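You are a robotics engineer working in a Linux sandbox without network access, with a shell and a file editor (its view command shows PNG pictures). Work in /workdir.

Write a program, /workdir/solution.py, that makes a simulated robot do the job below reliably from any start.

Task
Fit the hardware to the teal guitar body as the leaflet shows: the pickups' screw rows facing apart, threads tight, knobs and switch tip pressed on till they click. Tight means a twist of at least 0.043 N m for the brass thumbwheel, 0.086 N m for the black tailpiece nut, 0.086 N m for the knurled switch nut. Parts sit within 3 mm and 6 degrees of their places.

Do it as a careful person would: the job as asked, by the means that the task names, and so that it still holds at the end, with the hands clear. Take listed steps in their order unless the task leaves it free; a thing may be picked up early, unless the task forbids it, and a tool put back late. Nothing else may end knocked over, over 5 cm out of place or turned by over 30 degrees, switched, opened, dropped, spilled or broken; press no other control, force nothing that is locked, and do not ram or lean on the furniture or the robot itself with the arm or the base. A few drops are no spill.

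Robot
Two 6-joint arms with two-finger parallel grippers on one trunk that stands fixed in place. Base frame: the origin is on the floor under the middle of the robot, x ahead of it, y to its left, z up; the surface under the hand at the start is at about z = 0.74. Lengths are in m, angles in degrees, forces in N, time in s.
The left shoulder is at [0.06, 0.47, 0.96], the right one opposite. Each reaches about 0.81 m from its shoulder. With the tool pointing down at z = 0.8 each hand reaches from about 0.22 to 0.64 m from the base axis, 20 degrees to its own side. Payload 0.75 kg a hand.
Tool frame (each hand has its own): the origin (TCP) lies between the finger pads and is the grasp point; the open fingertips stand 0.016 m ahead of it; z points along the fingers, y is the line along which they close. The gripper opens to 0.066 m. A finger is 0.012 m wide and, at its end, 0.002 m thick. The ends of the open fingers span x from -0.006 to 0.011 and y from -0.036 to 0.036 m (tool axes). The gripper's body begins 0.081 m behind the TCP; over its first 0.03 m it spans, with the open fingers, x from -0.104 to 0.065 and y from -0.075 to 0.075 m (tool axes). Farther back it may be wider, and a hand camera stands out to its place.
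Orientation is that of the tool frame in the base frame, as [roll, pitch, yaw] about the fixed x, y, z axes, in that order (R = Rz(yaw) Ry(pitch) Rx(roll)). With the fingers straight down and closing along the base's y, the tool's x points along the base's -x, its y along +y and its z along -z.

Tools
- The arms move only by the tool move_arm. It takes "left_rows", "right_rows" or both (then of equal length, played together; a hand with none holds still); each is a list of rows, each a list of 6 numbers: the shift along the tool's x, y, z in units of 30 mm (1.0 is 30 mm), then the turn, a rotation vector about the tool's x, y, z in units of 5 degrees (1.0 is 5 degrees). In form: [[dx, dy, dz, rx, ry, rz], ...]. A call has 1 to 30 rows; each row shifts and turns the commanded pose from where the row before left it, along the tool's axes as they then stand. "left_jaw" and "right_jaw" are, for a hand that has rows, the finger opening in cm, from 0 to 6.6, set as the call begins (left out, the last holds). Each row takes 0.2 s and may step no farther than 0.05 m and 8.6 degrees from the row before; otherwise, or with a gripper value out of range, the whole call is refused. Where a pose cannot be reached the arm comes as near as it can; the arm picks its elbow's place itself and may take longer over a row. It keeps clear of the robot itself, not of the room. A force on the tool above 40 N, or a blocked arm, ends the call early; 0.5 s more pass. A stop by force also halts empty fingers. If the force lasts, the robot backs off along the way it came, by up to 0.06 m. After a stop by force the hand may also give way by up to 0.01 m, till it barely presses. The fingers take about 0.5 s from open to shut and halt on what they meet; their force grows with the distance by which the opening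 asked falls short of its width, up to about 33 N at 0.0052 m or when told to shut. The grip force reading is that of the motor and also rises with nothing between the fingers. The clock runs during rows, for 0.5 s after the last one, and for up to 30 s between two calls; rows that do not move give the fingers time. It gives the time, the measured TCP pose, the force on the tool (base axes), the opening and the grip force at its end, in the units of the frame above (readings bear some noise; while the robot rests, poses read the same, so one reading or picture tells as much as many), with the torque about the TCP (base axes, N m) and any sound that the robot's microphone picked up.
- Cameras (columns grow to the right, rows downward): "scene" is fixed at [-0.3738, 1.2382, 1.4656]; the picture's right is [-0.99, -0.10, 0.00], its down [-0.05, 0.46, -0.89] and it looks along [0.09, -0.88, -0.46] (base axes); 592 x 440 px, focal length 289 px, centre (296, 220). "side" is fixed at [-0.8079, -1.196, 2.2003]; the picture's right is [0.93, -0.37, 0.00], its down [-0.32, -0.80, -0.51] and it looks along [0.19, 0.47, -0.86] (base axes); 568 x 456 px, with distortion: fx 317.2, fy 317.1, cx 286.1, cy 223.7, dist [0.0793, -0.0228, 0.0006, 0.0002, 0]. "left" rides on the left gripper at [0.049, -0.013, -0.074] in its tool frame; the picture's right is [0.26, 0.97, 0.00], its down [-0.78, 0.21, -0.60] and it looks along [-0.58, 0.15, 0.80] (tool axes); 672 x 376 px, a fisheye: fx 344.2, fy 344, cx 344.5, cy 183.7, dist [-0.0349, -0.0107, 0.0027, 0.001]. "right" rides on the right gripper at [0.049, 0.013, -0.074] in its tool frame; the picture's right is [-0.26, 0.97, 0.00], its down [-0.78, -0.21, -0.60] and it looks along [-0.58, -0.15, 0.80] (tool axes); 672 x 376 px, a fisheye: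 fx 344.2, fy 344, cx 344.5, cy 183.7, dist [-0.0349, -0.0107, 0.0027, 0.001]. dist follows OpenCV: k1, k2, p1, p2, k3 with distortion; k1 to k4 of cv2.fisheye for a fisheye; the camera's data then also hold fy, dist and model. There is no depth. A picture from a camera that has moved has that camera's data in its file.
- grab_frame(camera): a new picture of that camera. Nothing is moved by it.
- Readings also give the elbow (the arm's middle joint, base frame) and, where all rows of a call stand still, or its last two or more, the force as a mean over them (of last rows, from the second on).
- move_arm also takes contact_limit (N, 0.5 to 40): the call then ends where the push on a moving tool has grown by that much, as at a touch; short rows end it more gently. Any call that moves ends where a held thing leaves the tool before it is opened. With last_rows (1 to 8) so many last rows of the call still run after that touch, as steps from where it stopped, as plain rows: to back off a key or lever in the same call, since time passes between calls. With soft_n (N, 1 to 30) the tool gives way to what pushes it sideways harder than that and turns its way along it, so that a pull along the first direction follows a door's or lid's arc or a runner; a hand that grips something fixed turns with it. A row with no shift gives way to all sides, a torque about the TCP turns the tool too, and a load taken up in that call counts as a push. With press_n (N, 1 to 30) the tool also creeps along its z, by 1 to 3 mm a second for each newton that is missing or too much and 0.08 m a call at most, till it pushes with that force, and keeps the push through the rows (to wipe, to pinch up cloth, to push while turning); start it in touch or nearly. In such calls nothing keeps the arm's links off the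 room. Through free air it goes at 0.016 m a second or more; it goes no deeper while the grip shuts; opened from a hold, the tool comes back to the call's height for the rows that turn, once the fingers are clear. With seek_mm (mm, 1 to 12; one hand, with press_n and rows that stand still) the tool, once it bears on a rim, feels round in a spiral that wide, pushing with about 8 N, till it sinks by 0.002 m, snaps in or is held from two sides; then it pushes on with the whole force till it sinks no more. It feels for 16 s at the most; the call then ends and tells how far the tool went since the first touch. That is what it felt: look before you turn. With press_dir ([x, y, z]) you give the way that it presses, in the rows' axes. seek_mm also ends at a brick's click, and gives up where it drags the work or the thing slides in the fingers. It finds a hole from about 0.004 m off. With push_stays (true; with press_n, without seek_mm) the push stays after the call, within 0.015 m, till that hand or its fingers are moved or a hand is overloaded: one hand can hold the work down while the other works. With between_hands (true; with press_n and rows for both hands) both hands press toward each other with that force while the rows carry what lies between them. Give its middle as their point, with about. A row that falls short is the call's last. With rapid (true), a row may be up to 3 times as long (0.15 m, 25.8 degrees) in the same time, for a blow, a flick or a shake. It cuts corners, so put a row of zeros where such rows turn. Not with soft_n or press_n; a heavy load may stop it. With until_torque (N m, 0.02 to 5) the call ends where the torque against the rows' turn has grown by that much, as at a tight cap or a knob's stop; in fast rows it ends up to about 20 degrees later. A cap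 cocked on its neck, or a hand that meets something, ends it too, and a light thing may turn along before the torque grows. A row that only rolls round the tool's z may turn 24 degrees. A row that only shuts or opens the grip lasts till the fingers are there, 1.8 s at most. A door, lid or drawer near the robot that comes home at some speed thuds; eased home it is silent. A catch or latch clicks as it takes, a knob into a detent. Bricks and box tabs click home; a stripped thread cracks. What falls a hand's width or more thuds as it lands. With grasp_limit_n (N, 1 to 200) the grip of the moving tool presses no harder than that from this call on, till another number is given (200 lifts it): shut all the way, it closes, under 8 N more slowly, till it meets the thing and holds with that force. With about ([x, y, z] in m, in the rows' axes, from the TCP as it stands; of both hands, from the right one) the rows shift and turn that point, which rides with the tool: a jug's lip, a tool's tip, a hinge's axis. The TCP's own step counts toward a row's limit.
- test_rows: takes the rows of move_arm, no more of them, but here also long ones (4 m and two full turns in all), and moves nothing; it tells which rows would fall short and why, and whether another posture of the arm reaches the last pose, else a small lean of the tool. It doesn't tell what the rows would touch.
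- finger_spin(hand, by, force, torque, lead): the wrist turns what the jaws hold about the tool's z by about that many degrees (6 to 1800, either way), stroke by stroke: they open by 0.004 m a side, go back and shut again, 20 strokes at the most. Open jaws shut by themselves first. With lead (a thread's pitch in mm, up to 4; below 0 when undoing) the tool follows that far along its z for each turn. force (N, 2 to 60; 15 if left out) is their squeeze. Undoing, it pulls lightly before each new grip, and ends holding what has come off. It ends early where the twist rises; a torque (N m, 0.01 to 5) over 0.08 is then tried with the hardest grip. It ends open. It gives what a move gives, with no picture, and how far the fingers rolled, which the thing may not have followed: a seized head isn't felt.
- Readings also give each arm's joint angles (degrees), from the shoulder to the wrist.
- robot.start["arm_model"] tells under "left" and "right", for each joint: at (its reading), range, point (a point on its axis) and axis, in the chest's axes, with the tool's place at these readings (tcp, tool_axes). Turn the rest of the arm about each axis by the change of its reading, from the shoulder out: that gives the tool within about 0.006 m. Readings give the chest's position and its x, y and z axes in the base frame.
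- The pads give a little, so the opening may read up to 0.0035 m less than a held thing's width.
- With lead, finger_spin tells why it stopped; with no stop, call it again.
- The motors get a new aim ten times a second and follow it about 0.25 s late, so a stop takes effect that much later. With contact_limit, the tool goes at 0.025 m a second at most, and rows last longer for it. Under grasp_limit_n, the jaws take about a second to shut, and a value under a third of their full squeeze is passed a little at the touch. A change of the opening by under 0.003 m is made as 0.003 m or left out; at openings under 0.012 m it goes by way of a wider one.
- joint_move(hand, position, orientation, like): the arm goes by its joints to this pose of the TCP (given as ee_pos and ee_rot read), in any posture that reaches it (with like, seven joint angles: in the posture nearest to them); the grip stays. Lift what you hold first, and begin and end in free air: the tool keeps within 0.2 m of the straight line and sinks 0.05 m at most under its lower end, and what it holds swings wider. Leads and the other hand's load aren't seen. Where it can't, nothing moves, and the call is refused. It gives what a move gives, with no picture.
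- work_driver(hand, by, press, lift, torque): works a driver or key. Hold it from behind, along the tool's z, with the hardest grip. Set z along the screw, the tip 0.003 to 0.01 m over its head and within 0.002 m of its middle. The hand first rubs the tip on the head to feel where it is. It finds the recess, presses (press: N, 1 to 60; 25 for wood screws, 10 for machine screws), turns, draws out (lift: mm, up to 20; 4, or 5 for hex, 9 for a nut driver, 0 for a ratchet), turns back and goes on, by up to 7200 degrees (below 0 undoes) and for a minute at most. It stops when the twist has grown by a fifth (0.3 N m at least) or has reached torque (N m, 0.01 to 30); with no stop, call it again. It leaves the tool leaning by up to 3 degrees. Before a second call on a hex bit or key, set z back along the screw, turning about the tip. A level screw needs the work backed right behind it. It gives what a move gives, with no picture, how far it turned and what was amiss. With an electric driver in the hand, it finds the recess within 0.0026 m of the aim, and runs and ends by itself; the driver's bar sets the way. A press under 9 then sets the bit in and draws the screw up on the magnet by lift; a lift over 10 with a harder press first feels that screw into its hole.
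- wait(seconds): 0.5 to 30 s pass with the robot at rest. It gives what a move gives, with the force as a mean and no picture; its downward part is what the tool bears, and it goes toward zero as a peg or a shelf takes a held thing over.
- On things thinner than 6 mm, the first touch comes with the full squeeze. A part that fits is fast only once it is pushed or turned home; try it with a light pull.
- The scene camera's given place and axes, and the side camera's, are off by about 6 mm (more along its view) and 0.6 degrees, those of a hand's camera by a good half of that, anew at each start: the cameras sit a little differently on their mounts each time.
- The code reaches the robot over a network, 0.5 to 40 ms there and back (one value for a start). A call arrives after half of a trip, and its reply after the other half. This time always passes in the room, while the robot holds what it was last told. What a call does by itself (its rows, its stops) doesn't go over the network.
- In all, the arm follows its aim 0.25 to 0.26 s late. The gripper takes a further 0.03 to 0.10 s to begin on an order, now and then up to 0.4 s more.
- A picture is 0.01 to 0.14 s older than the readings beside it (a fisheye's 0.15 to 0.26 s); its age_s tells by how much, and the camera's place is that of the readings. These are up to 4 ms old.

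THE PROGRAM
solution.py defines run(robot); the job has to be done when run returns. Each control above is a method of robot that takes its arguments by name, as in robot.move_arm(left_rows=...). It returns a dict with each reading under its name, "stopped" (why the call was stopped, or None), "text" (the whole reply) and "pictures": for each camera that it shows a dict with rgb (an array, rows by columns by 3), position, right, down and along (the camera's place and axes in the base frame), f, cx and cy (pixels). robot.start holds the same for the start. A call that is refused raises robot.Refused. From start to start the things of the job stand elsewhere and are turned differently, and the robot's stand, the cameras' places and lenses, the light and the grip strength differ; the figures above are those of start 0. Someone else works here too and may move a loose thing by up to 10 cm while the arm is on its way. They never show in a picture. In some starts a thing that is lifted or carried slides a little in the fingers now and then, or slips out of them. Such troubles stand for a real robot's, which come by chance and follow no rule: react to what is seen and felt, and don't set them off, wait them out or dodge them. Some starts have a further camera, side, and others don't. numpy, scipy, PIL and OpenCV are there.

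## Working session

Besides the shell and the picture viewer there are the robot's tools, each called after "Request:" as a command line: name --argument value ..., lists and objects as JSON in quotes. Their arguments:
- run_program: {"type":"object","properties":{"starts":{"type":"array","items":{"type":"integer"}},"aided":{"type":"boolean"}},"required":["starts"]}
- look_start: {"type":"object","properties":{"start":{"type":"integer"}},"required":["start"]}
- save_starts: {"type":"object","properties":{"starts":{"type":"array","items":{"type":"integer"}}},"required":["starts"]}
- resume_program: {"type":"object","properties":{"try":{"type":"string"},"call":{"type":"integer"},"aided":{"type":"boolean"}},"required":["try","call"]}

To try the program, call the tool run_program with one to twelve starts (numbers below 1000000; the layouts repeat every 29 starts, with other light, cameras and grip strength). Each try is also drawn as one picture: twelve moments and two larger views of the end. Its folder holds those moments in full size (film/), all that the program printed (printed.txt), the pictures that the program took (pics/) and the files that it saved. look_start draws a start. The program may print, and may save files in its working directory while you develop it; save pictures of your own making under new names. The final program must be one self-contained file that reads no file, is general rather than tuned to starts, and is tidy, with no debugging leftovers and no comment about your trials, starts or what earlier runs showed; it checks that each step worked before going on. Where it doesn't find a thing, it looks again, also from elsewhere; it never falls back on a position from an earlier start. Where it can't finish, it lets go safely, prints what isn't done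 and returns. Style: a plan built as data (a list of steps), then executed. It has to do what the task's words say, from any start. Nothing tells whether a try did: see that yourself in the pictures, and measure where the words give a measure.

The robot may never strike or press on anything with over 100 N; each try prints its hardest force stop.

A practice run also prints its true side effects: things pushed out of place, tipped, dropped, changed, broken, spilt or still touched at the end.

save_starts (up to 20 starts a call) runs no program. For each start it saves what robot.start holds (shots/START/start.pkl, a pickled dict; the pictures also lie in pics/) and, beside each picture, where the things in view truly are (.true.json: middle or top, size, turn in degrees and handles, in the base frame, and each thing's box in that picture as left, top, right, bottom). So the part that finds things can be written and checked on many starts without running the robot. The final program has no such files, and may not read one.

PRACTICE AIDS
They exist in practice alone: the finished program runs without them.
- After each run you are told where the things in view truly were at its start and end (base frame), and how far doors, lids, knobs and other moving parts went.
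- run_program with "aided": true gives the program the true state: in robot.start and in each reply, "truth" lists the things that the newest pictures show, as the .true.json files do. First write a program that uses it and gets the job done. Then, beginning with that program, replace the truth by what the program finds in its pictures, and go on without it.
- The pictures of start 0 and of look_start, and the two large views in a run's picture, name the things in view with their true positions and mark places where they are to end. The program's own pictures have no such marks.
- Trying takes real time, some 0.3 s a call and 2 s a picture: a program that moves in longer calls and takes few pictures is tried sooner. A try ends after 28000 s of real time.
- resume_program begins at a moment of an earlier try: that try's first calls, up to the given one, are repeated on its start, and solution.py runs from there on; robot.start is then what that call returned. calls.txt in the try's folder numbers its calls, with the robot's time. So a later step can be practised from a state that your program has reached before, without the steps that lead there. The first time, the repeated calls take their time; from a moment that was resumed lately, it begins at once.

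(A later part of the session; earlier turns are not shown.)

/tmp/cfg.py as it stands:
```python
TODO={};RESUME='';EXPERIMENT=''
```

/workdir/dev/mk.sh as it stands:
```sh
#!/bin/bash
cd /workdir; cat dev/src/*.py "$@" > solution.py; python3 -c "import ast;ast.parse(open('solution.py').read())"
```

```bash
cd /workdir; ls; wc -l dev/src/*.py; cat dev/S.sh dev/go.sh; ls runs 2>/dev/null | tail -20
```

```text
dev
pics
runs
shots
solution.py
start0
    92 dev/src/a_geom.py
   268 dev/src/b_arm.py
   230 dev/src/c_vision.py
   126 dev/src/d_body.py
   170 dev/src/e_parts.py
   110 dev/src/f_search.py
   204 dev/src/g_plan.py
   251 dev/src/h_shop.py
   201 dev/src/i_hands.py
   264 dev/src/j_fit.py
    60 dev/src/k_plan.py
  1976 total
#!/bin/bash
# S.sh run step [drop-pattern]
awk -v s="$2" '/^STEP/{on=($2==s)} on' /workdir/runs/$1/log.txt | sed -E 's/(left|right) joints allow[^]]*\]( \| )?//;s/stops so far[^|]*(\| )?//' | grep -v '>> *$' | grep -v "${3:-      steer}" | sed 's/  */ /g;s/\[ /[/g;s/ \]/]/g;s/; the commanded.*//' | cut -c1-170
#!/bin/bash
# go.sh TODO-dict [resume-file] [experiment]
cd /workdir; echo "TODO=$1;RESUME='$2';EXPERIMENT='$3'" > /tmp/cfg.py; dev/mk.sh dev/hooks.py /tmp/cfg.py dev/x7.py
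029_start123
029_start128
029_start129
029_start130
029_start134
029_start135
029_start138
029_start142
030_start117
031_start142
032_start150
032_start153
032_start154
032_start155
032_start160
032_start161
032_start162
032_start166
032_start169
032_start172
```

```bash
cd /workdir; cat dev/src/a_geom.py dev/src/b_arm.py
```

```text
"""Fits the hardware to the teal guitar body in the order of the leaflet.

Lengths are in millimetres, angles in degrees, poses are 4x4 matrices.
"""
import contextlib
import functools
import itertools
from dataclasses import dataclass, replace

import cv2
import numpy as np
from scipy import ndimage
from scipy.optimize import least_squares
from scipy.spatial.transform import Rotation

TABLE = 740.0
UP = np.array([0.0, 0.0, 1.0])


class Trouble(Exception):
    """A step did not work out; it may on another try."""


class Hopeless(Exception):
    """The job cannot be finished."""


# ---------------------------------------------------------------- poses

def pose(point=(0, 0, 0), axes=np.eye(3)):
    result = np.eye(4)
    result[:3, :3], result[:3, 3] = axes, point
    return result


def shift(x=0.0, y=0.0, z=0.0):
    return pose((x, y, z))


def turn(x=0.0, y=0.0, z=0.0):
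    return pose(axes=cv2.Rodrigues(np.radians(np.array([x, y, z], float)))[0])


def nudge(six):
    return shift(*six[:3]) @ turn(*six[3:])


def inverse(a):
    return pose(-a[:3, :3].T @ a[:3, 3], a[:3, :3].T)


def offset(a, b):
    """Shift and rotation vector that lead from a to b, in the axes of a."""
    step = inverse(a) @ b
    return np.r_[step[:3, 3], Rotation.from_matrix(step[:3, :3]).as_rotvec(degrees=True)]


def apply(a, points):
    return np.asarray(points, float) @ a[:3, :3].T + a[:3, 3]


def unit(v):
    return v / (np.linalg.norm(v, axis=-1, keepdims=True) + 1e-12)


def bearing(v):
    return np.degrees(np.arctan2(v[1], v[0]))


def wrap(angle, period=360.0):
    return (angle + period / 2) % period - period / 2


def apart(a, b):
    """Horizontal distance between two poses."""
    return np.hypot(*(a[:2, 3] - b[:2, 3]))


def tilt(a):
    return np.degrees(np.arccos(np.clip(a[2, 2], -1, 1)))


def raised(a, height):
    return shift(z=height) @ a


def tool_pose(point, heading, lean=0.0, toward=None):
    """Fingers down, camera looking along heading, the tips swung by lean toward a bearing."""
    toward = heading if toward is None else toward
    return shift(*point) @ turn(z=toward) @ turn(y=-lean) @ turn(z=heading - toward) @ turn(y=180)


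# ---------------------------------------------------------------- arms

JOINT_RANGE = np.array([[-100, 100], [-95, 68], [15, 172], [-100, 100], [18, 120], [-165, 165]])
UPPER_ARM, FOREARM, HAND = np.array([59.55, 0.0, 300.0]), 300.0, 199.8
GIVE = np.array([0.32, 0.53, 0.32, 0.6, 0.82, 0.74])    # degrees per N m
REACH = 596.0
DECK = np.array([140.0, 831.0])     # x and z of the front edge of the robot's own deck
HULL = np.array([[3, 28, -66, 94], [3, -28, -66, 94], [-105, 0, -128, 60], [0, 0, -200, 40]])    # balls on the hand that keep off it
FINGERTIP = 16.0
OPEN = 66.0
CRUISE = 836.0


class Arm:
    """One arm: its kinematics, its calibration and its soft, sticky joints."""

    def __init__(self, robot, name):
        self.robot, self.name = robot, name
        self.side = -1 if name == "left" else 1
        self.shoulder = np.array([60.0, -470.0 * self.side, 960.0])
        self.zero = np.zeros(6)
        self.base = np.zeros(3)
        self.tint = np.ones(3)
        along = unit(np.array([-0.578, -0.154 * self.side, 0.801]))
        right = unit(np.array([-0.2588 * self.side, 0.9659, 0.0]))
        down = unit(np.cross(along, right))
        self.mount = pose((49, 13 * self.side, -74), np.c_[np.cross(down, along), down, along])
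        self.clicked = False
        self.balks = []     # poses that the tool failed to get to
        self.read(robot.start)
        self.sense = np.zeros(6)
        self.aim = self.felt_aim()

    def links(self, q):
        upper = shift(*self.shoulder) @ turn(z=self.side * q[0]) @ turn(y=q[1])
        fore = upper @ shift(*UPPER_ARM) @ turn(y=q[2])
        wrist = fore @ shift(z=FOREARM) @ turn(z=self.side * q[3])
        return upper, fore, wrist, wrist @ turn(y=q[4]) @ turn(z=self.side * q[5]) @ shift(z=HAND)

    def forward(self, q):
        return self.links(q)[3]

    def backward(self, tool):
        """Joint angles for a pose or an array of poses, and the distance from shoulder to wrist that it needs."""
        wrist = tool[..., :3, 3] - HAND * tool[..., :3, 2] - self.shoulder
        span, upper = np.linalg.norm(wrist, axis=-1), np.linalg.norm(UPPER_ARM)
        bend = np.arccos(np.clip((span ** 2 - upper ** 2 - FOREARM ** 2) / (2 * upper * FOREARM), -1, 0.9995))
        swing = np.arctan2(wrist[..., 1], wrist[..., 0])
        rise = np.arccos(wrist[..., 2] / span) - np.arctan2(FOREARM * np.sin(bend), upper + FOREARM * np.cos(bend))
        kink = np.arctan2(UPPER_ARM[0], UPPER_ARM[2])
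        across = np.stack([-np.sin(swing), np.cos(swing), 0 * swing], -1)
        ahead = np.stack([np.cos(swing) * np.sin(rise + bend), np.sin(swing) * np.sin(rise + bend), np.cos(rise + bend)], -1)
        rest = np.stack([np.cross(across, ahead), across, ahead], -2) @ tool[..., :3, :3]
        angles = [self.side * swing, rise - kink, bend + kink, self.side * np.arctan2(rest[..., 1, 2], rest[..., 0, 2]),
                  np.arccos(np.clip(rest[..., 2, 2], -1, 1)), self.side * np.arctan2(rest[..., 2, 1], -rest[..., 2, 0])]
        return np.degrees(np.stack(angles, -1)), span

    def solve(self, tool):
        """Motor angles that truly put the tool at a pose."""
        q, span = self.backward(shift(*-self.base) @ tool)
        return q - self.zero, span

    def effort(self, tools, headroom=25):
        """How awkward each of an array of poses is; infinite where the arm cannot work."""
        q, span = self.solve(tools)
        span = np.maximum(span, self.solve(raised(tools, headroom))[1])
        lean = np.degrees(np.arccos(np.clip(-tools[..., 2, 2], -1, 1)))
        cost = (lean / 20) ** 2 + (np.maximum(span - 565, 0) / 20) ** 2 + 0.6 * (q[..., 5] / 160) ** 2
        able = (span < REACH) & (lean < 52) & (q > JOINT_RANGE[:, 0]).all(-1) & (q < JOINT_RANGE[:, 1]).all(-1)
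        ahead, over = (tools[..., axis, :3] @ HULL[:, :3].T + tools[..., axis, 3:] - edge for axis, edge in zip((0, 2), DECK))
        able &= (np.hypot(np.maximum(ahead, 0), np.maximum(over, 0)) > HULL[:, 3]).all(-1) & (ahead[..., -1] > HULL[-1, 3])
        for balk in self.balks:
            cost = cost + 6 * (abs(tools - balk)[..., :3, :] < [0.15, 0.15, 0.15, 8]).all((-1, -2))
        return np.where(able, cost, np.inf)

    def correct(self, joints, reading):
        return shift(*self.base) @ self.forward(joints + self.zero) @ inverse(self.forward(joints)) @ reading

    def read(self, reply):
        self.reply = reply
        axes = Rotation.from_euler("xyz", reply[self.name + "_ee_rot"], degrees=True).as_matrix()
        self.reading = pose(np.array(reply[self.name + "_ee_pos"]) * 1000, axes)
        self.joints = np.delete(np.array(reply[self.name + "_joint angles"], float), 2)
        finer = self.backward(self.reading)[0]
        if abs(finer - self.joints).max() < 0.25:
            self.joints = (finer + self.joints) / 2
        self.gap = reply[self.name + "_finger_gap"] * 1000
        self.clicked |= any(sound in reply.get("text", "") for sound in ("snap", "click"))
        return reply

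    @property
    def tool(self):
        return self.correct(self.joints, self.reading)

    @property
    def push(self):
        return self.reply[self.name + "_contact_force"][2]

    def slopes(self, q):
        """Shift and turn of the tool, in the base's axes, for a degree of each joint."""
        upper, fore, wrist, tool = self.links(q)
        axes = np.array([self.side * UP, upper[:3, 1], fore[:3, 1], self.side * wrist[:3, 2], wrist[:3, 1], self.side * tool[:3, 2]])
        pivots = np.array([link[:3, 3] for link in (upper, upper, fore, wrist, wrist, wrist)])
        return np.c_[np.radians(np.cross(axes, tool[:3, 3] - pivots)), axes].T

    def weight(self, q):
        """The torque that the arm's weight puts on each joint."""
        upper, fore, wrist, tool = self.links(q)
        masses = [(0.8, apply(upper, UPPER_ARM * 0.65)), (0.75, apply(fore, [0, 0, 165])), (1.1, apply(tool, [0, 0, -110]))]
        load = np.zeros(6)
        for joint, link, axis in ((1, upper, upper[:3, 1]), (2, fore, fore[:3, 1]), (3, wrist, self.side * wrist[:3, 2]),
                                  (4, wrist, wrist[:3, 1])):
            lever = sum(mass * (centre - link[:3, 3]) for mass, centre in masses[min(joint - 1, 2):])
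            load[joint] = 0.00981 * (axis[1] * lever[0] - axis[0] * lever[1])
        return load

    def slack(self, q):
        """How far each joint sags under the arm's weight, and how far it sticks."""
        load = self.weight(q)
        return load * [0, 0.16, 0.085, 0.4, 0.2, 0], [0.19, 0.36, 0.47, 0.17, 0.22, 0.2] + abs(load) * [0, 0.088, 0, 0, 0, 0]

    def torques(self):
        """What each motor gives beyond holding the arm up."""
        force = np.array(self.reply.get(self.name + "_mean force", self.reply[self.name + "_contact_force"]))
        moment = self.reply[self.name + "_moment"] - np.cross(HAND / 1000 * self.reading[:3, 2], force)
        torques = -np.r_[np.degrees(force) / 1000, moment] @ self.slopes(self.joints)
        return torques + self.weight(self.joints) * [0, 0.076, 0.041, 0, 0, 0]

    def felt_aim(self):
        return self.joints - self.slack(self.joints)[0] + self.torques() * GIVE

    def play(self, rows, **options):
        try:
            return self.read(self.robot.move_arm(**{self.name + "_rows": rows}, **options))["stopped"]
        except self.robot.Refused as refusal:
            return f"refused: {refusal}"

    def rows(self, first, last):
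        """The rows that lead from one set of joint aims to another."""
        step, swing = offset(self.forward(first), self.forward(last)), abs(last - first)
        if swing[5] < 23 and not swing[:5].any() or max(np.linalg.norm(step[:3]) / 48, np.linalg.norm(step[3:]) / 8.5, swing.max() / 12) < 1:
            return [(step / [30, 30, 30, 5, 5, 5]).round(7).tolist()]
        return self.rows(first, (first + last) / 2) + self.rows((first + last) / 2, last)

    def send(self, aims, jaw=None, free=True, **options):
        """Plays a list of joint aims; returns the reason if the robot stopped early."""
        rows, start = [], self.joints
        for aim in aims:
            rows += self.rows(self.aim, aim)
            self.sense = np.where(abs(aim - self.aim) > 0.01, np.sign(aim - self.aim), self.sense)
            self.aim = aim
        if jaw is not None:
            options[self.name + "_jaw"] = float(np.clip(jaw, 0, OPEN)) / 10
        for first in range(0, len(rows), 30):
            stopped = self.play(rows[first:first + 30], **options)
            if stopped:
                self.anchor()
                return stopped
        sag, stick = self.slack(self.joints)
        lead, moved = self.aim + sag - self.joints, self.joints - start
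        if free:
            slid = (moved * self.sense > 0.25) & (lead * self.sense > 0)
            lead = np.clip(np.where(slid, (lead + self.sense * stick) / 2, lead), -stick, stick)
        self.aim = self.joints - sag + lead + [0.12, 0.15, 0.5, 0.3, 0.35, 0.1] * (self.torques() * GIVE - lead)
        return None

    def anchor(self):
        """Rests a moment and finds the motors' aims anew from their torques."""
        self.play([[0] * 6] * 3)
        self.aim = self.felt_aim()

    def bear(self, force, rows=6):
        """Pushes straight down with a force, without letting the hand tip; 0 lets up again."""
        sag, stick = self.slack(self.joints)
        torques = -force * np.degrees(self.slopes(self.joints)[2]) / 1000
        goal = self.joints - sag + torques * GIVE + np.clip(torques, -1, 1) * stick
        return self.send(list(np.linspace(self.aim, goal, rows + 1)[1:]), free=False)

    def follow(self, path, jaw=None, rest=0, **options):
        """Leads the joints along a list of motor angles, making up for sag and stiction."""
        last, aims = self.joints, [self.aim]
        for q in path:
            sag, stick = self.slack(q)
            held = np.clip(aims[-1], q - sag - stick, q - sag + stick)
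            aim = np.where(abs(q - last) > 0.03, q - sag + np.sign(q - last) * stick, held)
            aim[2] = max(aim[2], 13.0)
            aims.append(aim)
            last = q
        return self.send(aims[1:] + aims[-1:] * rest, jaw, **options)

    def shifted(self, way):
        return self.backward(shift(*way) @ self.forward(self.aim))[0]

    def steer(self, way, rows=2, **options):
        """A fine move. The command is only shifted, never turned, since the robot takes turns in coarse steps."""
        slopes, (sag, stick) = self.slopes(self.joints), self.slack(self.joints)
        lead, shares = self.aim + sag - self.joints, np.linalg.pinv(slopes, 1e-4)[:, :3]

        def misfit(command):
            beyond = np.outer([1, -1], lead + shares @ command) - stick
            outcome = slopes @ ([0.06, -0.06] @ np.logaddexp(0, beyond / 0.06))
            return np.r_[(outcome - np.r_[way, 0, 0, 0]) * [1, 1, 0.45, 0.4, 0.4, 0.4], 0.02 * (command - way)]

        outward = np.r_[unit((self.reading[:3, 3] - self.shoulder)[:2]), 0]
        starts = [way + across * outward + down * UP for across in (-2, 2) for down in (0, 8 * np.sign(way[2]))]
        command = min((least_squares(misfit, start, max_nfev=12) for start in starts), key=lambda result: result.cost).x
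        return self.send([self.shifted(command * (row + 1) / rows) for row in range(rows)], **options)

    def line(self, start, goal, step):
        """Motor angles along a straight line of the tool's point."""
        first, last = self.solve(start)[0], self.solve(goal)[0]
        way = goal[:3, 3] - start[:3, 3]
        count = int(max(np.linalg.norm(way) / step, abs(last - first)[3:].sum() / 7.5)) + 1
        return [self.solve(pose(start[:3, 3] + way * share, self.forward(first + (last - first) * share + self.zero)[:3, :3]))[0]
                for share in np.linspace(0, 1, count + 1)[1:]]

    def move(self, *goals, step=20.0, **options):
        poses = [self.tool, *goals]
        return self.follow([q for a, b in zip(poses, poses[1:]) for q in self.line(a, b, step)], **options)

    def miss(self, goal):
        return goal[:3, 3] - self.tool[:3, 3]

    def settle(self, goal, across=0.4, height=1.5, tries=4):
        """Steers until the tool's point is at a pose within the given margins, unless something is in the way below."""
        lost = 0.0
        for _ in range(tries):
            way = self.miss(goal)
            if np.hypot(*way[:2]) < across and abs(way[2]) < height or lost > 11:
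                break
            if self.steer(way, rows=max(2, int(np.linalg.norm(way) / 3))):
                break
            log('      steer', -self.miss(goal).round(2))  # dev
            lost = lost - self.miss(goal)[2] if self.miss(goal)[2] < 0.6 * min(way[2], -2) else 0.0

    def within_reach(self, tool):
        """The same point, with the tool leaning more if the wrist could not get there."""
        toward = bearing(tool[:3, 3] - self.shoulder)
        swing = turn(z=toward) @ turn(y=-1) @ turn(z=-toward)
        for _ in range(50):
            if self.solve(tool)[1] < REACH:
                break
            tool = pose(tool[:3, 3], (swing @ tool)[:3, :3])
        return tool

    def travel(self, goal, hang=FINGERTIP, **options):
        """Up, across and down to a pose; hang is how far the fingers or their load reach below the tool's point."""
        here, level = self.tool, CRUISE + hang
        via = [self.within_reach(raised(a, level - a[2, 3])) for a in (here, goal) if a[2, 3] < level - 3]
        path = [q for a, b in zip([here] + via, via + [goal]) for q in self.line(a, b, 14 if apart(a, b) < 5 else 32)]
        stopped = self.follow(path, **options)
        if stopped:
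            raise Trouble(f"the {self.name} arm was stopped on its way: {stopped}")

    def park(self):
        spot = tool_pose((300, -430 * self.side, 930), 0)
        if apart(self.tool, spot) > 15:
            self.travel(spot)

    def set_jaw(self, gap, rows=2, **options):
        self.send([self.aim] * rows, gap, **options)

    def roll(self, angle, wait, pace=22, **options):
        """Turns the last joint alone by pace a row, after some rows at rest that give the fingers time."""
        angles = np.linspace(self.aim[5], angle, int(abs(angle - self.aim[5]) / pace) + 2)[1:]
        return self.send([self.aim] * wait + [np.r_[self.aim[:5], each] for each in angles], **options)
```

```bash
cd /workdir; cat dev/src/i_hands.py dev/src/k_plan.py
```

```text
# ---------------------------------------------------------------- handling

class Handler(Workshop):
    """Picks parts up, carries them and puts them down. Places are poses in the body's frame."""

    def inspect(self, arm, thing, tool):
        """Looks at a part from a little behind a pose of the tool; returns the part's pose as this arm sees it."""
        arm.travel(arm.within_reach(tool @ shift(x=15, z=-55)), jaw=OPEN, rest=1)
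        picture = self.look(arm)
        if thing.aboard:
            self.locate_body(picture, thing.pose[:3, 3])
        found = fit_lying(self.view_of(picture, thing), thing.kind, thing.pose, (20, 14, 8, 5, 3, 2), thing.sure)
        note('inspect', picture, thing.kind, thing.pose, found)  # dev
        if found.quality < 0.5:
            self.misses.append(Thing(thing.kind, thing.pose))
            raise Trouble(f"the {thing.kind.name} is not where it was")
        thing.pose = raised(found.pose, thing.pose[2, 3] - found.pose[2, 3])
        return found.pose

    def pick(self, thing, leg, seen):
        """Takes a part that was seen at a pose; a round one is taken anew if it has slid off the middle of the pads."""
        arm, kind = leg.arm, thing.kind
        tool, relief = seen @ leg.approach, self.relief(thing)
        across = abs(leg.approach[0, 1]) if kind.period else 1.0
        span = (kind.width + 14 * np.sqrt(max(1 - across ** 2, 0))) / across
        gap = next((span + spare for spare in (16, 12) if relief.clearance(raised(tool, 2), span + spare + 4) > 0), span + 8)
        above = tool @ shift(z=kind.grip - kind.height - 5)
        arm.move(above, jaw=gap, step=12)
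        arm.settle(above, across=1.5, height=4, tries=2)
        thing.source = inverse(self.body) @ seen
        for attempt in range(3):
            arm.settle(tool, across=1.0, height=0.7, tries=6)
            log('    at', offset(tool, arm.tool), state(arm))  # dev
            if arm.miss(tool)[2] < -2.5:
                arm.balks.append(tool)
                raise Trouble(f"the fingers did not get around the {kind.name}")
            if kind.grip == 0:
                arm.steer(arm.miss(tool) - 1.2 * UP)
            thing.held = thing.taken = shift(*(inverse(arm.tool) @ tool)[:3, 3] * [1, 0, 1]) @ inverse(leg.grasp)
            arm.set_jaw(0, 5)
            log('    shut', offset(tool, arm.tool), state(arm))  # dev
            self.check_grip(arm, thing)
            if kind.period or attempt == 2 or not self.see_held(self.look(arm), thing):
                return
            slid = (thing.held[0, 3] - inverse(leg.grasp)[0, 3]) / np.hypot(*tool[:2, 0])
            if abs(slid) < 2.5:
                return
            tool = pose(np.r_[arm.tool[:2, 3] + slid * unit(tool[:2, 0]), tool[2, 3]], tool[:3, :3])
            arm.set_jaw(kind.width + 8, 3)

    def see_held(self, picture, thing):
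        """Finds how a part lies in the fingers; tells whether it was seen there."""
        found = fit_held(picture, thing.kind, picture.tool @ thing.taken)
        note('in hand', picture, thing.kind, picture.tool @ thing.taken, found, picture.tool)  # dev
        if found.quality > 0.4:
            thing.held = inverse(picture.tool) @ found.pose
        return found.quality > 0.4

    def gripping(self, arm, kind):
        return kind.width - 5 < arm.gap < kind.width + 4

    def check_grip(self, arm, thing):
        if not self.gripping(arm, thing.kind):
            raise Trouble(f"the {thing.kind.name} is not in the fingers")

    def hang(self, thing):
        return max(apply(thing.held, thing.kind.corners)[:, 2].max(), FINGERTIP)

    def hover(self, arm, thing, place, height, host=None):
        """Carries a part to some height over a place, and sees how it lies in the fingers."""
        arm.travel(arm.within_reach(self.holding_at(thing, place, height)), self.hang(thing), rest=1)
        self.check_grip(arm, thing)
        picture = self.look(arm)
        thing.pose = picture.tool @ thing.held
        if place[2, 3] > -30:
            self.locate_body(picture, (self.body @ place)[:3, 3], host)
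        return self.see_held(picture, thing)

    def holding_at(self, thing, place, height):
        """The pose of the tool that holds a part at some height over a place."""
        return raised(self.body @ place, height) @ inverse(thing.held)

    def height(self, arm, thing, place):
        return (arm.tool @ thing.held)[2, 3] - (self.body @ place)[2, 3]

    def let_go(self, arm, thing, place):
        arm.set_jaw(thing.kind.width + 7, 3)
        thing.held, thing.pose, thing.aboard = None, self.body @ place, place[2, 3] > -30

    def back_off(self, arm, thing, proud=0.0):
        """Draws the open fingers off a part, which may stand proud of its place."""
        top = np.vstack(thing.solids)[:, 2].max() + proud
        rise = max(top + 6 - apply(arm.tool, PAD)[:, 2].min(), 3)
        arm.move(arm.within_reach(arm.tool @ shift(z=rise / arm.tool[2, 2])), step=5)

    def put_down(self, arm, thing, place):
        self.hover(arm, thing, place, 12)
        arm.move(arm.within_reach(self.holding_at(thing, place, 4)), step=6)
        arm.settle(self.holding_at(thing, place, -0.5), across=3, height=0.8, tries=3)
        log('    put', offset(self.body @ place, arm.tool @ thing.held), state(arm))  # dev
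        self.check_grip(arm, thing)
        landed = pose((arm.tool @ thing.held)[:3, 3] - UP * self.height(arm, thing, place), (self.body @ place)[:3, :3])
        self.let_go(arm, thing, inverse(self.body) @ landed)
        self.back_off(arm, thing)

    def shove(self, arm, start, way, lag):
        """Sets the nearly shut fingers down at a pose and draws them along a way, unless they fall behind by lag."""
        arm.travel(arm.within_reach(raised(start, 20)), jaw=9)
        arm.settle(start, across=1.5, height=0.7, tries=5)
        for share in np.linspace(0, 1, int(np.linalg.norm(way) / 6) + 2)[1:]:
            goal = shift(*share * way) @ start
            arm.settle(goal, across=2.5, height=1.2, tries=2)
            log('    shove', -arm.miss(goal), state(arm))  # dev
            if np.hypot(*arm.miss(goal)[:2]) > lag:
                break
        arm.move(arm.within_reach(shift(*-4 * unit(way)) @ arm.tool), arm.within_reach(raised(arm.tool, 20)), step=6)

    def fingertip_at(self, arm, point, headings):
        """The easiest pose, of those with some headings, in which the ends of the fingers come down to a point."""
        options = np.array([arm.within_reach(tool_pose(point + FINGERTIP * UP, heading)) for heading in headings])
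        tool = options[arm.effort(options).argmin()]
        return shift(*point - np.r_[apply(tool, [3.5, 0, FINGERTIP])[:2], apply(tool, finger_points(9))[:, 2].min()]) @ tool

    def ease_down(self, thing):
        """Where the switch plate leans steeply on a rail, pushes it down until the fingers can get at its middle."""
        arm = self.nearer_arm(thing.pose[:3, 3])
        self.take_turn(arm)
        for height in (3.5, 1.5, None):
            point = thing.pose[:3, 3]
            seen = self.inspect(arm, thing, arm.within_reach(tool_pose(point + 15 * UP, bearing(point - arm.shoulder))))
            thing.pose = raised(thing.pose, TABLE - np.vstack(thing.solids)[:, 2].min())
            if tilt(seen) < 8:
                return
            downhill = bearing(seen[:2, 2])
            reach = max(RAILS / np.tan(np.radians(tilt(seen))) - thing.kind.radius * seen[2, 2], 0)
            rail = shift(*seen[:2, 3], TABLE) @ turn(z=downhill) @ shift(-reach - 4)
            if tilt(seen) < 19 or height is None:
                return self.things.append(Thing(RAIL, rail))
            start = apply(rail, [reach - 23, 0, RAILS + height + seen[2, 3] - thing.pose[2, 3]])
            self.shove(arm, self.fingertip_at(arm, start, (downhill, downhill + 180)), (23 - reach) * rail[:3, 0], 4)
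            thing.pose = rail @ shift(14, 0, 5) @ turn(y=17)

    def draw_near(self, seat):
        """Swings the neck end of the body toward the robot, with the fingers in the neck pocket, until a seat is within easy reach."""
        arm, left = self.arms[1], 60 - self.drawn
        way = min(1.07 * (np.hypot(*((self.body @ seat)[:3, 3] - arm.shoulder)[:2]) - 598), left)
        if way > 12:
            self.take_turn(arm)
            self.look_at(apply(self.body, [130, 0, 0]), 0)
            start = self.fingertip_at(arm, apply(self.body, [178, -14, -9]), [bearing(self.body[:2, 1])])
            self.drawn += way
            self.shove(arm, start, -(way + 10) * self.body[:3, 1], 7)
            angle = np.degrees((-24 - apply(inverse(self.body), arm.tool[:3, 3])[1]) / 273)
            self.move_body(self.body @ shift(-95) @ turn(z=-max(angle, 0)) @ shift(95))
            self.look_at(apply(self.body, [100, 0, 0]), 0)

    def bring(self, thing, seat, step):
        """Takes a part in the hand that can fit it, if need be by way of spare places; returns the arm and the place."""
        if thing.kind is PLATE and tilt(thing.pose) > 10 and not thing.aboard:
            self.ease_down(thing)
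        for _ in range(10):
            leg = route(self.arms, self.relief(thing), self.body, thing, raised(self.body @ seat, step.floor), step.care,
                        self.vacant(thing))
            arm, body, kind = leg.arm, self.body, thing.kind
            if arm is None:
                self.misses.append(Thing(kind, thing.pose))
                raise Trouble(f"no arm can bring the {kind.name} to its place")
            log('  leg', arm.name, 'last' if leg.last else 'relay', 'cost %.1f lean %.0f' % (leg.cost, 180 - tilt(leg.start @ leg.approach)), state(arm))  # dev
            self.take_turn(arm)
            seen = nearest_alike(kind, self.inspect(arm, thing, leg.start @ leg.approach), leg.start)
            if thing.kind is not kind or abs(offset(leg.start, seen)[[0, 1, 5]]).max() > 12 or np.isinf(arm.effort(seen @ leg.approach, 0)):
                continue
            self.pick(thing, leg, seen)
            final = leg.last and not thing.kind.righted
            tools = self.body @ inverse(body) @ leg.ends @ leg.grasp
            costs = efforts(arm, self.relief(thing), tools, thing.kind.width + 5, final * step.care) + leg.extras
            place = inverse(body) @ leg.ends[costs.argmin() if np.isfinite(costs.min()) else leg.end]
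            if final:
                return arm, raised(place, -step.floor)
            self.put_down(arm, thing, place)
            if leg.last:
                thing.kind, frame = thing.kind.righted
                thing.pose, thing.sure = thing.pose @ frame, thing.kind.righted is not None
        raise Trouble(f"the {thing.kind.name} could not be brought to its place")

    def free_hand(self, thing=None):
        """Puts a held part back where it was taken from, and lifts the hand clear of everything."""
        arm = self.busy
        arm.anchor()
        for _ in range(2):
            if thing and thing.held is not None and self.gripping(arm, thing.kind):
                with contextlib.suppress(Trouble):
                    self.put_down(arm, thing, thing.source)
        if thing and thing.held is not None:
            thing.pose, thing.held = arm.tool @ thing.held, None
        if arm.gap < OPEN - 3 and arm.reply[arm.name + "_finger_force"] > 4:
            arm.set_jaw(arm.gap + 9, 3)
        if arm.tool[2, 3] < CRUISE + FINGERTIP - 3:
            arm.move(arm.within_reach(raised(arm.tool, CRUISE + FINGERTIP - arm.tool[2, 3])), step=8)




# ---------------------------------------------------------------- the plan

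@dataclass
class Step:
    title: str
    kind: Kind
    seat: np.ndarray        # where the part ends, in the frame of the body or of its host
    entry: float            # height over the seat at which it starts to enter
    floor: float = 0.0      # height over the seat at which the fingers let go of it or start to press
    torque: float = 0.0     # the twist that counts as tight, N m
    thread: float = 2160.0  # about how far it turns until then
    push: bool = False      # to be pressed on until it clicks
    springs: bool = False   # it jumps off if let go before the click, so it is pressed while held
    host: Kind = None
    draw: bool = False      # the body is first swung nearer, if the seat is far

    @property
    def care(self):
        return 6 if self.torque else 2.5 if self.push else 1.5

    @property
    def low(self):
        """The height over the seat under which the part has surely gone in."""
        return self.floor + (2.5 if self.push else 4)


PLAN = [
    Step("bridge pickup", PICKUP, CAVITIES[0] @ turn(z=180) @ shift(z=-12), 12),
    Step("neck pickup", PICKUP, CAVITIES[1] @ shift(z=-12), 12),
    *(Step(f"pickup ring {n}", RING, at, 12) for n, at in enumerate(CAVITIES, 1)),
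    *(Step(f"thumbwheel {n}", WHEEL, at @ shift(z=1.8), 19.5, 5.2, torque=0.043) for n, at in enumerate(POSTS, 1)),
    Step("bridge", BRIDGE, shift(-58, 0, 9.8), 12.5),
    Step("tailpiece", TAILPIECE, shift(-108, 0, 1.5), 17),
    *(Step(f"tailpiece nut {n}", CAP_NUT, at @ shift(z=9), 9, 6, torque=0.086) for n, at in enumerate(STUDS, 1)),
    Step("output jack", JACK, JACK_HOLE @ shift(z=-14), 14, 4),
    Step("control panel", PANEL, SLOT @ turn(z=90) @ shift(z=-15.5), 15.5, 3),
    *(Step(f"knob {n}", KNOB, shift(*at, 21), 10, 3, push=True, host=PANEL) for n, at in enumerate(SHAFTS, 1)),
    Step("pickguard", GUARD, shift(93.6, -80.3, 6.7) @ turn(z=-90), 8.5),
    Step("switch plate", PLATE, SWITCH, 10.5, 3, draw=True),
    Step("switch nut", SWITCH_NUT, SWITCH @ shift(z=2), 8.7, 6, torque=0.086),
    Step("switch tip", TIP, shift(z=13), 8, 3, push=True, springs=True, host=SWITCH_NUT),
]


def run(robot):
    fitter, remaining = Fitter(robot, [step.kind for step in PLAN]), list(PLAN)
    try:
        fitter.calibrate()
        fitter.take_stock()
        while remaining:
            fitter.carry_out(remaining[0])
            remaining.pop(0)
    except (Trouble, Hopeless) as reason:
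        print(f"Stopped: {reason}.")
    with contextlib.suppress(Trouble):
        fitter.free_hand()
        fitter.busy.park()
    print("Not done: " + ", ".join(step.title for step in remaining) if remaining else "All the hardware is fitted.")
```

```bash
cd /workdir; cat dev/src/j_fit.py
```

```text
# ---------------------------------------------------------------- fitting

def seated(found, place, allowance=0.0):
    """Whether a part seen at one pose sits at another, or by no more than an allowance above it."""
    x, y, z, _, _, angle = offset(place, found)
    return np.hypot(x, y) < 2.2 and z < 2.5 + allowance and tilt(found) < 4 and abs(angle) < 4


class Fitter(Handler):
    """Carries out the steps of the plan."""

    def sink(self, arm, thing, place, step):
        """Lets a held part that has begun to enter its place slide on down."""
        if self.height(arm, thing, place) < step.entry - 1 and not (step.push and arm.clicked):
            arm.settle(self.holding_at(thing, place, step.floor - 0.5), across=2.5, height=1.0, tries=3)
            log('    down', offset(self.body @ place, arm.tool @ thing.held), state(arm))  # dev
            arm.anchor()
            self.check_grip(arm, thing)

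    def insert(self, arm, thing, place, step):
        """Lowers a held part into its place as far as it slides; where it lands on a rim, feels about and then looks again."""
        deep, arm.clicked = max(step.entry - 4, step.floor), False
        for attempt in range(3):
            seen = self.hover(arm, thing, place, step.entry + 14, step.host)
            if not seen or arm.solve(self.holding_at(thing, place, step.entry))[1] > REACH + 6:
                raise Trouble(f"the {thing.kind.name} lies badly in the fingers")
            arm.move(self.holding_at(thing, place, step.entry + 6), step=6)
            arm.settle(self.holding_at(thing, place, step.entry + 2), across=0.4, height=1.0, tries=6)
            log('    over', offset(self.body @ place, arm.tool @ thing.held), state(arm))  # dev
            arm.settle(self.holding_at(thing, place, deep), across=1.5, height=1.0)
            log('    in', offset(self.body @ place, arm.tool @ thing.held), state(arm))  # dev
            self.check_grip(arm, thing)
            if self.height(arm, thing, place) < (step.entry + deep) / 2:
                self.sink(arm, thing, place, step)
            if self.height(arm, thing, place) > min(step.low, (step.entry + deep) / 2) and not (step.push and arm.clicked):
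                self.look(arm)  # dev
                if not arm.send([arm.aim] * 2, press_n=4, seek_mm=2 + attempt, press_dir=(-arm.tool[2, :3]).tolist()):
                    arm.anchor()
                log('    seek', offset(self.body @ place, arm.tool @ thing.held), state(arm))  # dev
                arm.bear(0, 2)
                self.check_grip(arm, thing)
                self.sink(arm, thing, place, step)
            if step.push and arm.clicked or self.entered(arm, thing, place, step):
                return
        raise Trouble(f"the {thing.kind.name} would not go into its place")

    def entered(self, arm, thing, place, step):
        """Whether a held part has gone in. A nut goes in too little to tell, so it is turned onto its thread and given a light pull."""
        if apart(arm.tool @ thing.held, self.body @ place) > 3.5:
            return False
        if step.torque and step.entry - step.floor < 4:
            axis = shift(*(arm.tool @ thing.held)[:3, 3])
            tools = [raised(axis @ turn(z=-angle), -1.5) @ inverse(axis) @ arm.tool for angle in (7, 14, 21)]
            arm.follow([arm.solve(tool)[0] for tool in tools], free=False)
            level = arm.tool[2, 3]
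            log('    turned', offset(self.body @ place, arm.tool @ thing.held), state(arm))  # dev
            arm.bear(-4, 4)
            log('    pulled', offset(self.body @ place, arm.tool @ thing.held), state(arm))  # dev
            self.check_grip(arm, thing)
            if arm.tool[2, 3] > level + 6:
                return False
            arm.bear(0, 2)
            thing.turned = 21.0
            return True
        return self.height(arm, thing, place) < step.low

    def over(self, arm, thing):
        """The most upright pose in which the tool reaches around a round part."""
        heading = bearing(thing.pose[:3, 3] - arm.shoulder) - bearing(thing.pose[:2, 0])
        leaning = np.array([thing.pose @ pinch(thing.kind, heading, lean, axial=True) for lean in range(0, 41, 2)])
        return leaning[np.isfinite(arm.effort(leaning)).argmax()]

    def stance(self, arm, thing, rise):
        """Where the hand stands to turn a part, and between which angles its last joint can then roll.

        The pads lie beside the wrist's axis, so only short strokes hold a part in their middle; the deepest grip needs that.
        """
        kind, relief, tool = thing.kind, self.relief(thing), raised(self.over(arm, thing), rise)
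        angles = np.arange(-156, 157, 3) * -arm.side
        tools = np.array([tool @ turn(z=arm.side * (angle - arm.solve(tool)[0][5])) for angle in angles])
        margin = 2 * rise
        room = np.minimum(*(relief.clearance(tools @ shift(x=-3), kind.width + spare, thing.pose[2, 3] + 1 + margin) for spare in (0, 8)))
        runs = ndimage.label(ndimage.binary_erosion(room > margin, iterations=2, border_value=1) & (abs(tools[:, 2, 1]) < 0.14))[0]
        if not runs.any():
            raise Hopeless(f"there is no room to turn the {kind.name}")
        run = np.flatnonzero(runs == np.bincount(runs)[1:].argmax() + 1)
        run = run if rise else run[abs(run - run.mean()) < 12.1]
        centre = shift(*-3 * tools[run, :3, 0].mean(0)) @ tools[run[len(run) // 2]]
        return centre, angles[run[-1]], angles[run[0]]

    def strokes(self, arm, thing, step, rise):
        """Turns a part stroke by stroke, gripping it by rise over its deepest grip; yields how far each got and whether it met the twist."""
        centre, start, end = self.stance(arm, thing, rise)
        kind, sweep = thing.kind, abs(end - start)
        log('    strokes', start, end, 'lean %.0f' % (180 - tilt(centre)), 'rise', rise)  # dev
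        above = centre @ shift(z=kind.grip + rise - kind.height - step.floor * max(1 - thing.turned / step.thread, 0) - 4)
        arm.move(above, jaw=kind.width + 9)
        arm.settle(above, across=1.2, height=3, tries=2)
        arm.settle(centre, across=1.0, height=2)
        for count in range(90):
            if arm.roll(start, 2 * (count > 0), jaw=kind.width + 8, until_torque=0.3):
                raise Trouble(f"the fingers met something beside the {kind.name}")
            arm.settle(centre, across=2, height=2.4, tries=5)
            if np.linalg.norm(arm.miss(centre)) > 4.5:
                raise Trouble(f"the fingers did not get around the {kind.name}")
            before, slow = arm.joints[5], thing.turned + sweep > 0.8 * step.thread
            stopped = arm.roll(end, 4, min(sweep / 8, 8) if slow else 20, jaw=0, until_torque=1.25 * step.torque, free=False)
            stroke, tight = abs(arm.joints[5] - before), bool(stopped) and "torque" in stopped
            thing.turned += stroke * self.gripping(arm, kind)
            log('    stroke', round(thing.turned), 'T' * tight, -arm.miss(centre), arm.torques()[5].round(2), state(arm))  # dev
            yield stroke / min(sweep, 55), tight
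        raise Trouble(f"the {kind.name} does not turn")

    def screw(self, arm, thing, step):
        """Runs a part down its thread with a high grip, then tightens it with a deep one till the twist has risen in three strokes running."""
        kind = thing.kind
        if thing.turned < 0.6 * step.thread and not thing.firm:
            for _, tight in self.strokes(arm, thing, step, 2.5):
                if tight or thing.turned > 0.7 * step.thread or not self.gripping(arm, kind):
                    break
            arm.set_jaw(kind.width + 8, 3)
            self.back_off(arm, thing, step.floor * max(1 - thing.turned / step.thread, 0))
        for share, tight in self.strokes(arm, thing, step, 0):
            if not self.gripping(arm, kind):
                thing.escapes += 1
                if thing.turned < 360 or thing.escapes % 3 == 0:
                    thing.turned, thing.firm = 0.0, 0
                raise Trouble(f"the fingers lost the {kind.name}")
            thing.firm = (thing.firm + 1 if share < 0.72 else 1) if tight else 0
            if thing.firm >= 3:
                break
            if thing.turned > 1.7 * step.thread and not tight:
                thing.turned, thing.spins = 0.0, True
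                raise Trouble(f"the {kind.name} is not on its thread")
        arm.set_jaw(kind.width + 8, 3)
        self.back_off(arm, thing)

    def press(self, arm, tool):
        """Pushes down harder and harder, until there is a click or the fingers slip past a pose."""
        for force in (9, 12, 14, 16, 18, 20):
            if arm.clicked or arm.push > 31 or arm.miss(tool)[2] > 4 or arm.bear(force, 3):
                break
            log('    press', force, -arm.miss(tool), state(arm))  # dev
        arm.bear(0)

    def thumb(self, arm, thing, step):
        """Presses a part home with the ends of the shut fingers."""
        axes, arm.clicked = self.over(arm, thing)[:3, :3], False
        lowest = 3.5 - 3.5 * np.clip(axes[2, 0] / 0.15, -1, 1)
        tool = pose(apply(thing.pose, [0, 0, thing.kind.height]), axes) @ shift(-lowest, 0, -FINGERTIP)
        arm.travel(raised(tool, 16), jaw=0, rest=2)
        arm.settle(raised(tool, step.floor + 3), across=0.8, height=1.0)
        arm.settle(tool, across=2, height=1.0, tries=2)
        self.press(arm, tool)
        thing.clicked = arm.clicked
        arm.move(raised(arm.tool, 10), step=5)
        if not thing.clicked:
            raise Trouble(f"the {thing.kind.name} did not click")

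    def examine(self, arm, thing, step):
        """Looks at a part's place from one side and then from another; yields the views so far."""
        point, views = thing.pose[:3, 3], []
        tools = [tool for tool in (vantage(arm, point, 135, heading) for heading in (0, 70, -70)) if tool is not None]
        close = np.linalg.norm(arm.tool[:3, 3] - point) < 60
        first = arm.within_reach(arm.tool @ shift(x=15, z=-45)) if close else tools[0]
        for tool in (first, min(tools, key=lambda tool: tool[:3, 0] @ first[:3, 0])):
            arm.travel(tool, jaw=OPEN, rest=1)
            picture, body = self.look(arm), self.body
            self.locate_body(picture, thing.pose[:3, 3], step.host)
            for earlier, _ in views:
                earlier.camera = self.body @ inverse(body) @ earlier.camera
            views.append(self.view_of(picture, thing))
            yield views

    def review(self, arm, thing, step):
        """Checks that a part lies in its place; where the pictures are not clear, a felt twist or a click is proof enough."""
        kind = thing.kind
        for views in self.examine(arm, thing, step):
            found = kind.fit(views, thing.pose, (1, 1, 3, 2, 2, 1.5) if kind.period else (1, 1, 3, 1, 1, 0.1), (12, 8, 5, 3, 2))
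            note('released', views[-1][0], kind, thing.pose, found)  # dev
            if found.quality > 0.45 and seated(found.pose, thing.pose):
                x, y, _, _, _, angle = offset(thing.pose, found.pose)
                if kind in (RING, PANEL):
                    thing.pose = thing.pose @ shift(x, y) @ turn(z=angle)
                return
        if thing.turned < 0.9 * step.thread and (found.quality > 0.6 or not (step.torque or thing.clicked)):
            thing.turned, thing.firm = 0.0, 0
            raise Trouble(f"the {kind.name} does not sit in its place")

    def relocate(self, thing, step):
        """Looks where the body and a part are after a mishap: in or on its place, or anywhere else."""
        kind, seat, last = thing.kind, self.seat_of(step), thing.pose
        if apart(last, self.body @ seat) < 50:
            self.look_at(apply(self.body, [*0.6 * seat[:2, 3], 0]), 0)
            thing.pose = min(thing.pose, last, key=lambda where: apart(where, self.body @ seat))
        if apart(thing.pose, self.body @ seat) < 20 and not kind.righted:
            last = inverse(self.body) @ thing.pose
            place = nearest_alike(kind, seat, last)
            thing.pose, thing.aboard = self.body @ place, True
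            arm = self.nearer_arm(thing.pose[:3, 3])
            self.take_turn(arm)
            if thing.turned:
                next(self.examine(arm, thing, step))
                thing.started = True
                return thing
            *_, views = self.examine(arm, thing, step)
            guesses = [raised(place, height) for height in (0, step.floor, step.entry)] + [last]
            guesses += [raised(place, step.entry / 2) @ turn(x=angle) for angle in (-12, 12) if kind.period]
            fits = [kind.fit(views, self.body @ guess, (3, 3, 4, 6, 6, 4 if kind.period else 0.1), (16, 12, 8, 5, 3, 2)) for guess in guesses]
            found = max(fits, key=lambda each: each.matched)
            note('relocated', views[-1][0], kind, thing.pose, found)  # dev
            threaded = step.torque and apart(found.pose, thing.pose) < 5.5 and not thing.spins
            if found.quality > (0.3 if threaded and thing.escapes < 3 else 0.5):
                if step.torque:
                    thing.started = threaded
                else:
                    thing.started = seated(found.pose, thing.pose, step.floor if step.push and not thing.clicked else 0)
                if not thing.started:
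                    thing.pose, thing.clicked, thing.spins = found.pose, False, False
                return thing
        self.things.remove(thing)
        likely = [thing.pose] if thing.source is None else [thing.pose, self.body @ thing.source]
        return self.find(step.kind, likely)

    def seat_of(self, step):
        if step.host is None:
            return step.seat
        return inverse(self.body) @ next(thing for thing in self.things if thing.kind is step.host and thing.fitted).pose @ step.seat

    def fit_part(self, thing, step):
        if step.draw:
            self.draw_near(step.seat)
        if not thing.started:
            arm, place = self.bring(thing, self.seat_of(step), step)
            self.insert(arm, thing, place, step)
            if step.springs:
                self.press(arm, self.holding_at(thing, place, 0))
            thing.clicked = step.push and arm.clicked
            self.let_go(arm, thing, place)
            self.back_off(arm, thing, step.floor)
        if step.torque:
            self.screw(self.busy, thing, step)
        if step.push and not thing.clicked:
            self.thumb(self.busy, thing, step)
        if step.torque or not thing.started:
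            self.review(self.busy, thing, step)
        thing.fitted = True

    def carry_out(self, step):
        """Fits the next part, starting over where something goes wrong."""
        thing = self.loose(step.kind)
        for attempt in range(10):
            try:
                if thing not in self.things:
                    thing = self.find(step.kind)
                elif attempt:
                    thing = self.relocate(thing, step)
                return self.fit_part(thing, step)
            except (Trouble, ValueError, LookupError, cv2.error) as trouble:
                print(f"{step.title}: {trouble}")
                log('' if isinstance(trouble, Trouble) else 'BUG ' + __import__('traceback').format_exc())  # dev
                log('TROUBLE', trouble, state(self.busy))  # dev
                self.free_hand(thing)
        raise Hopeless(f"the {step.kind.name} could not be fitted")
```

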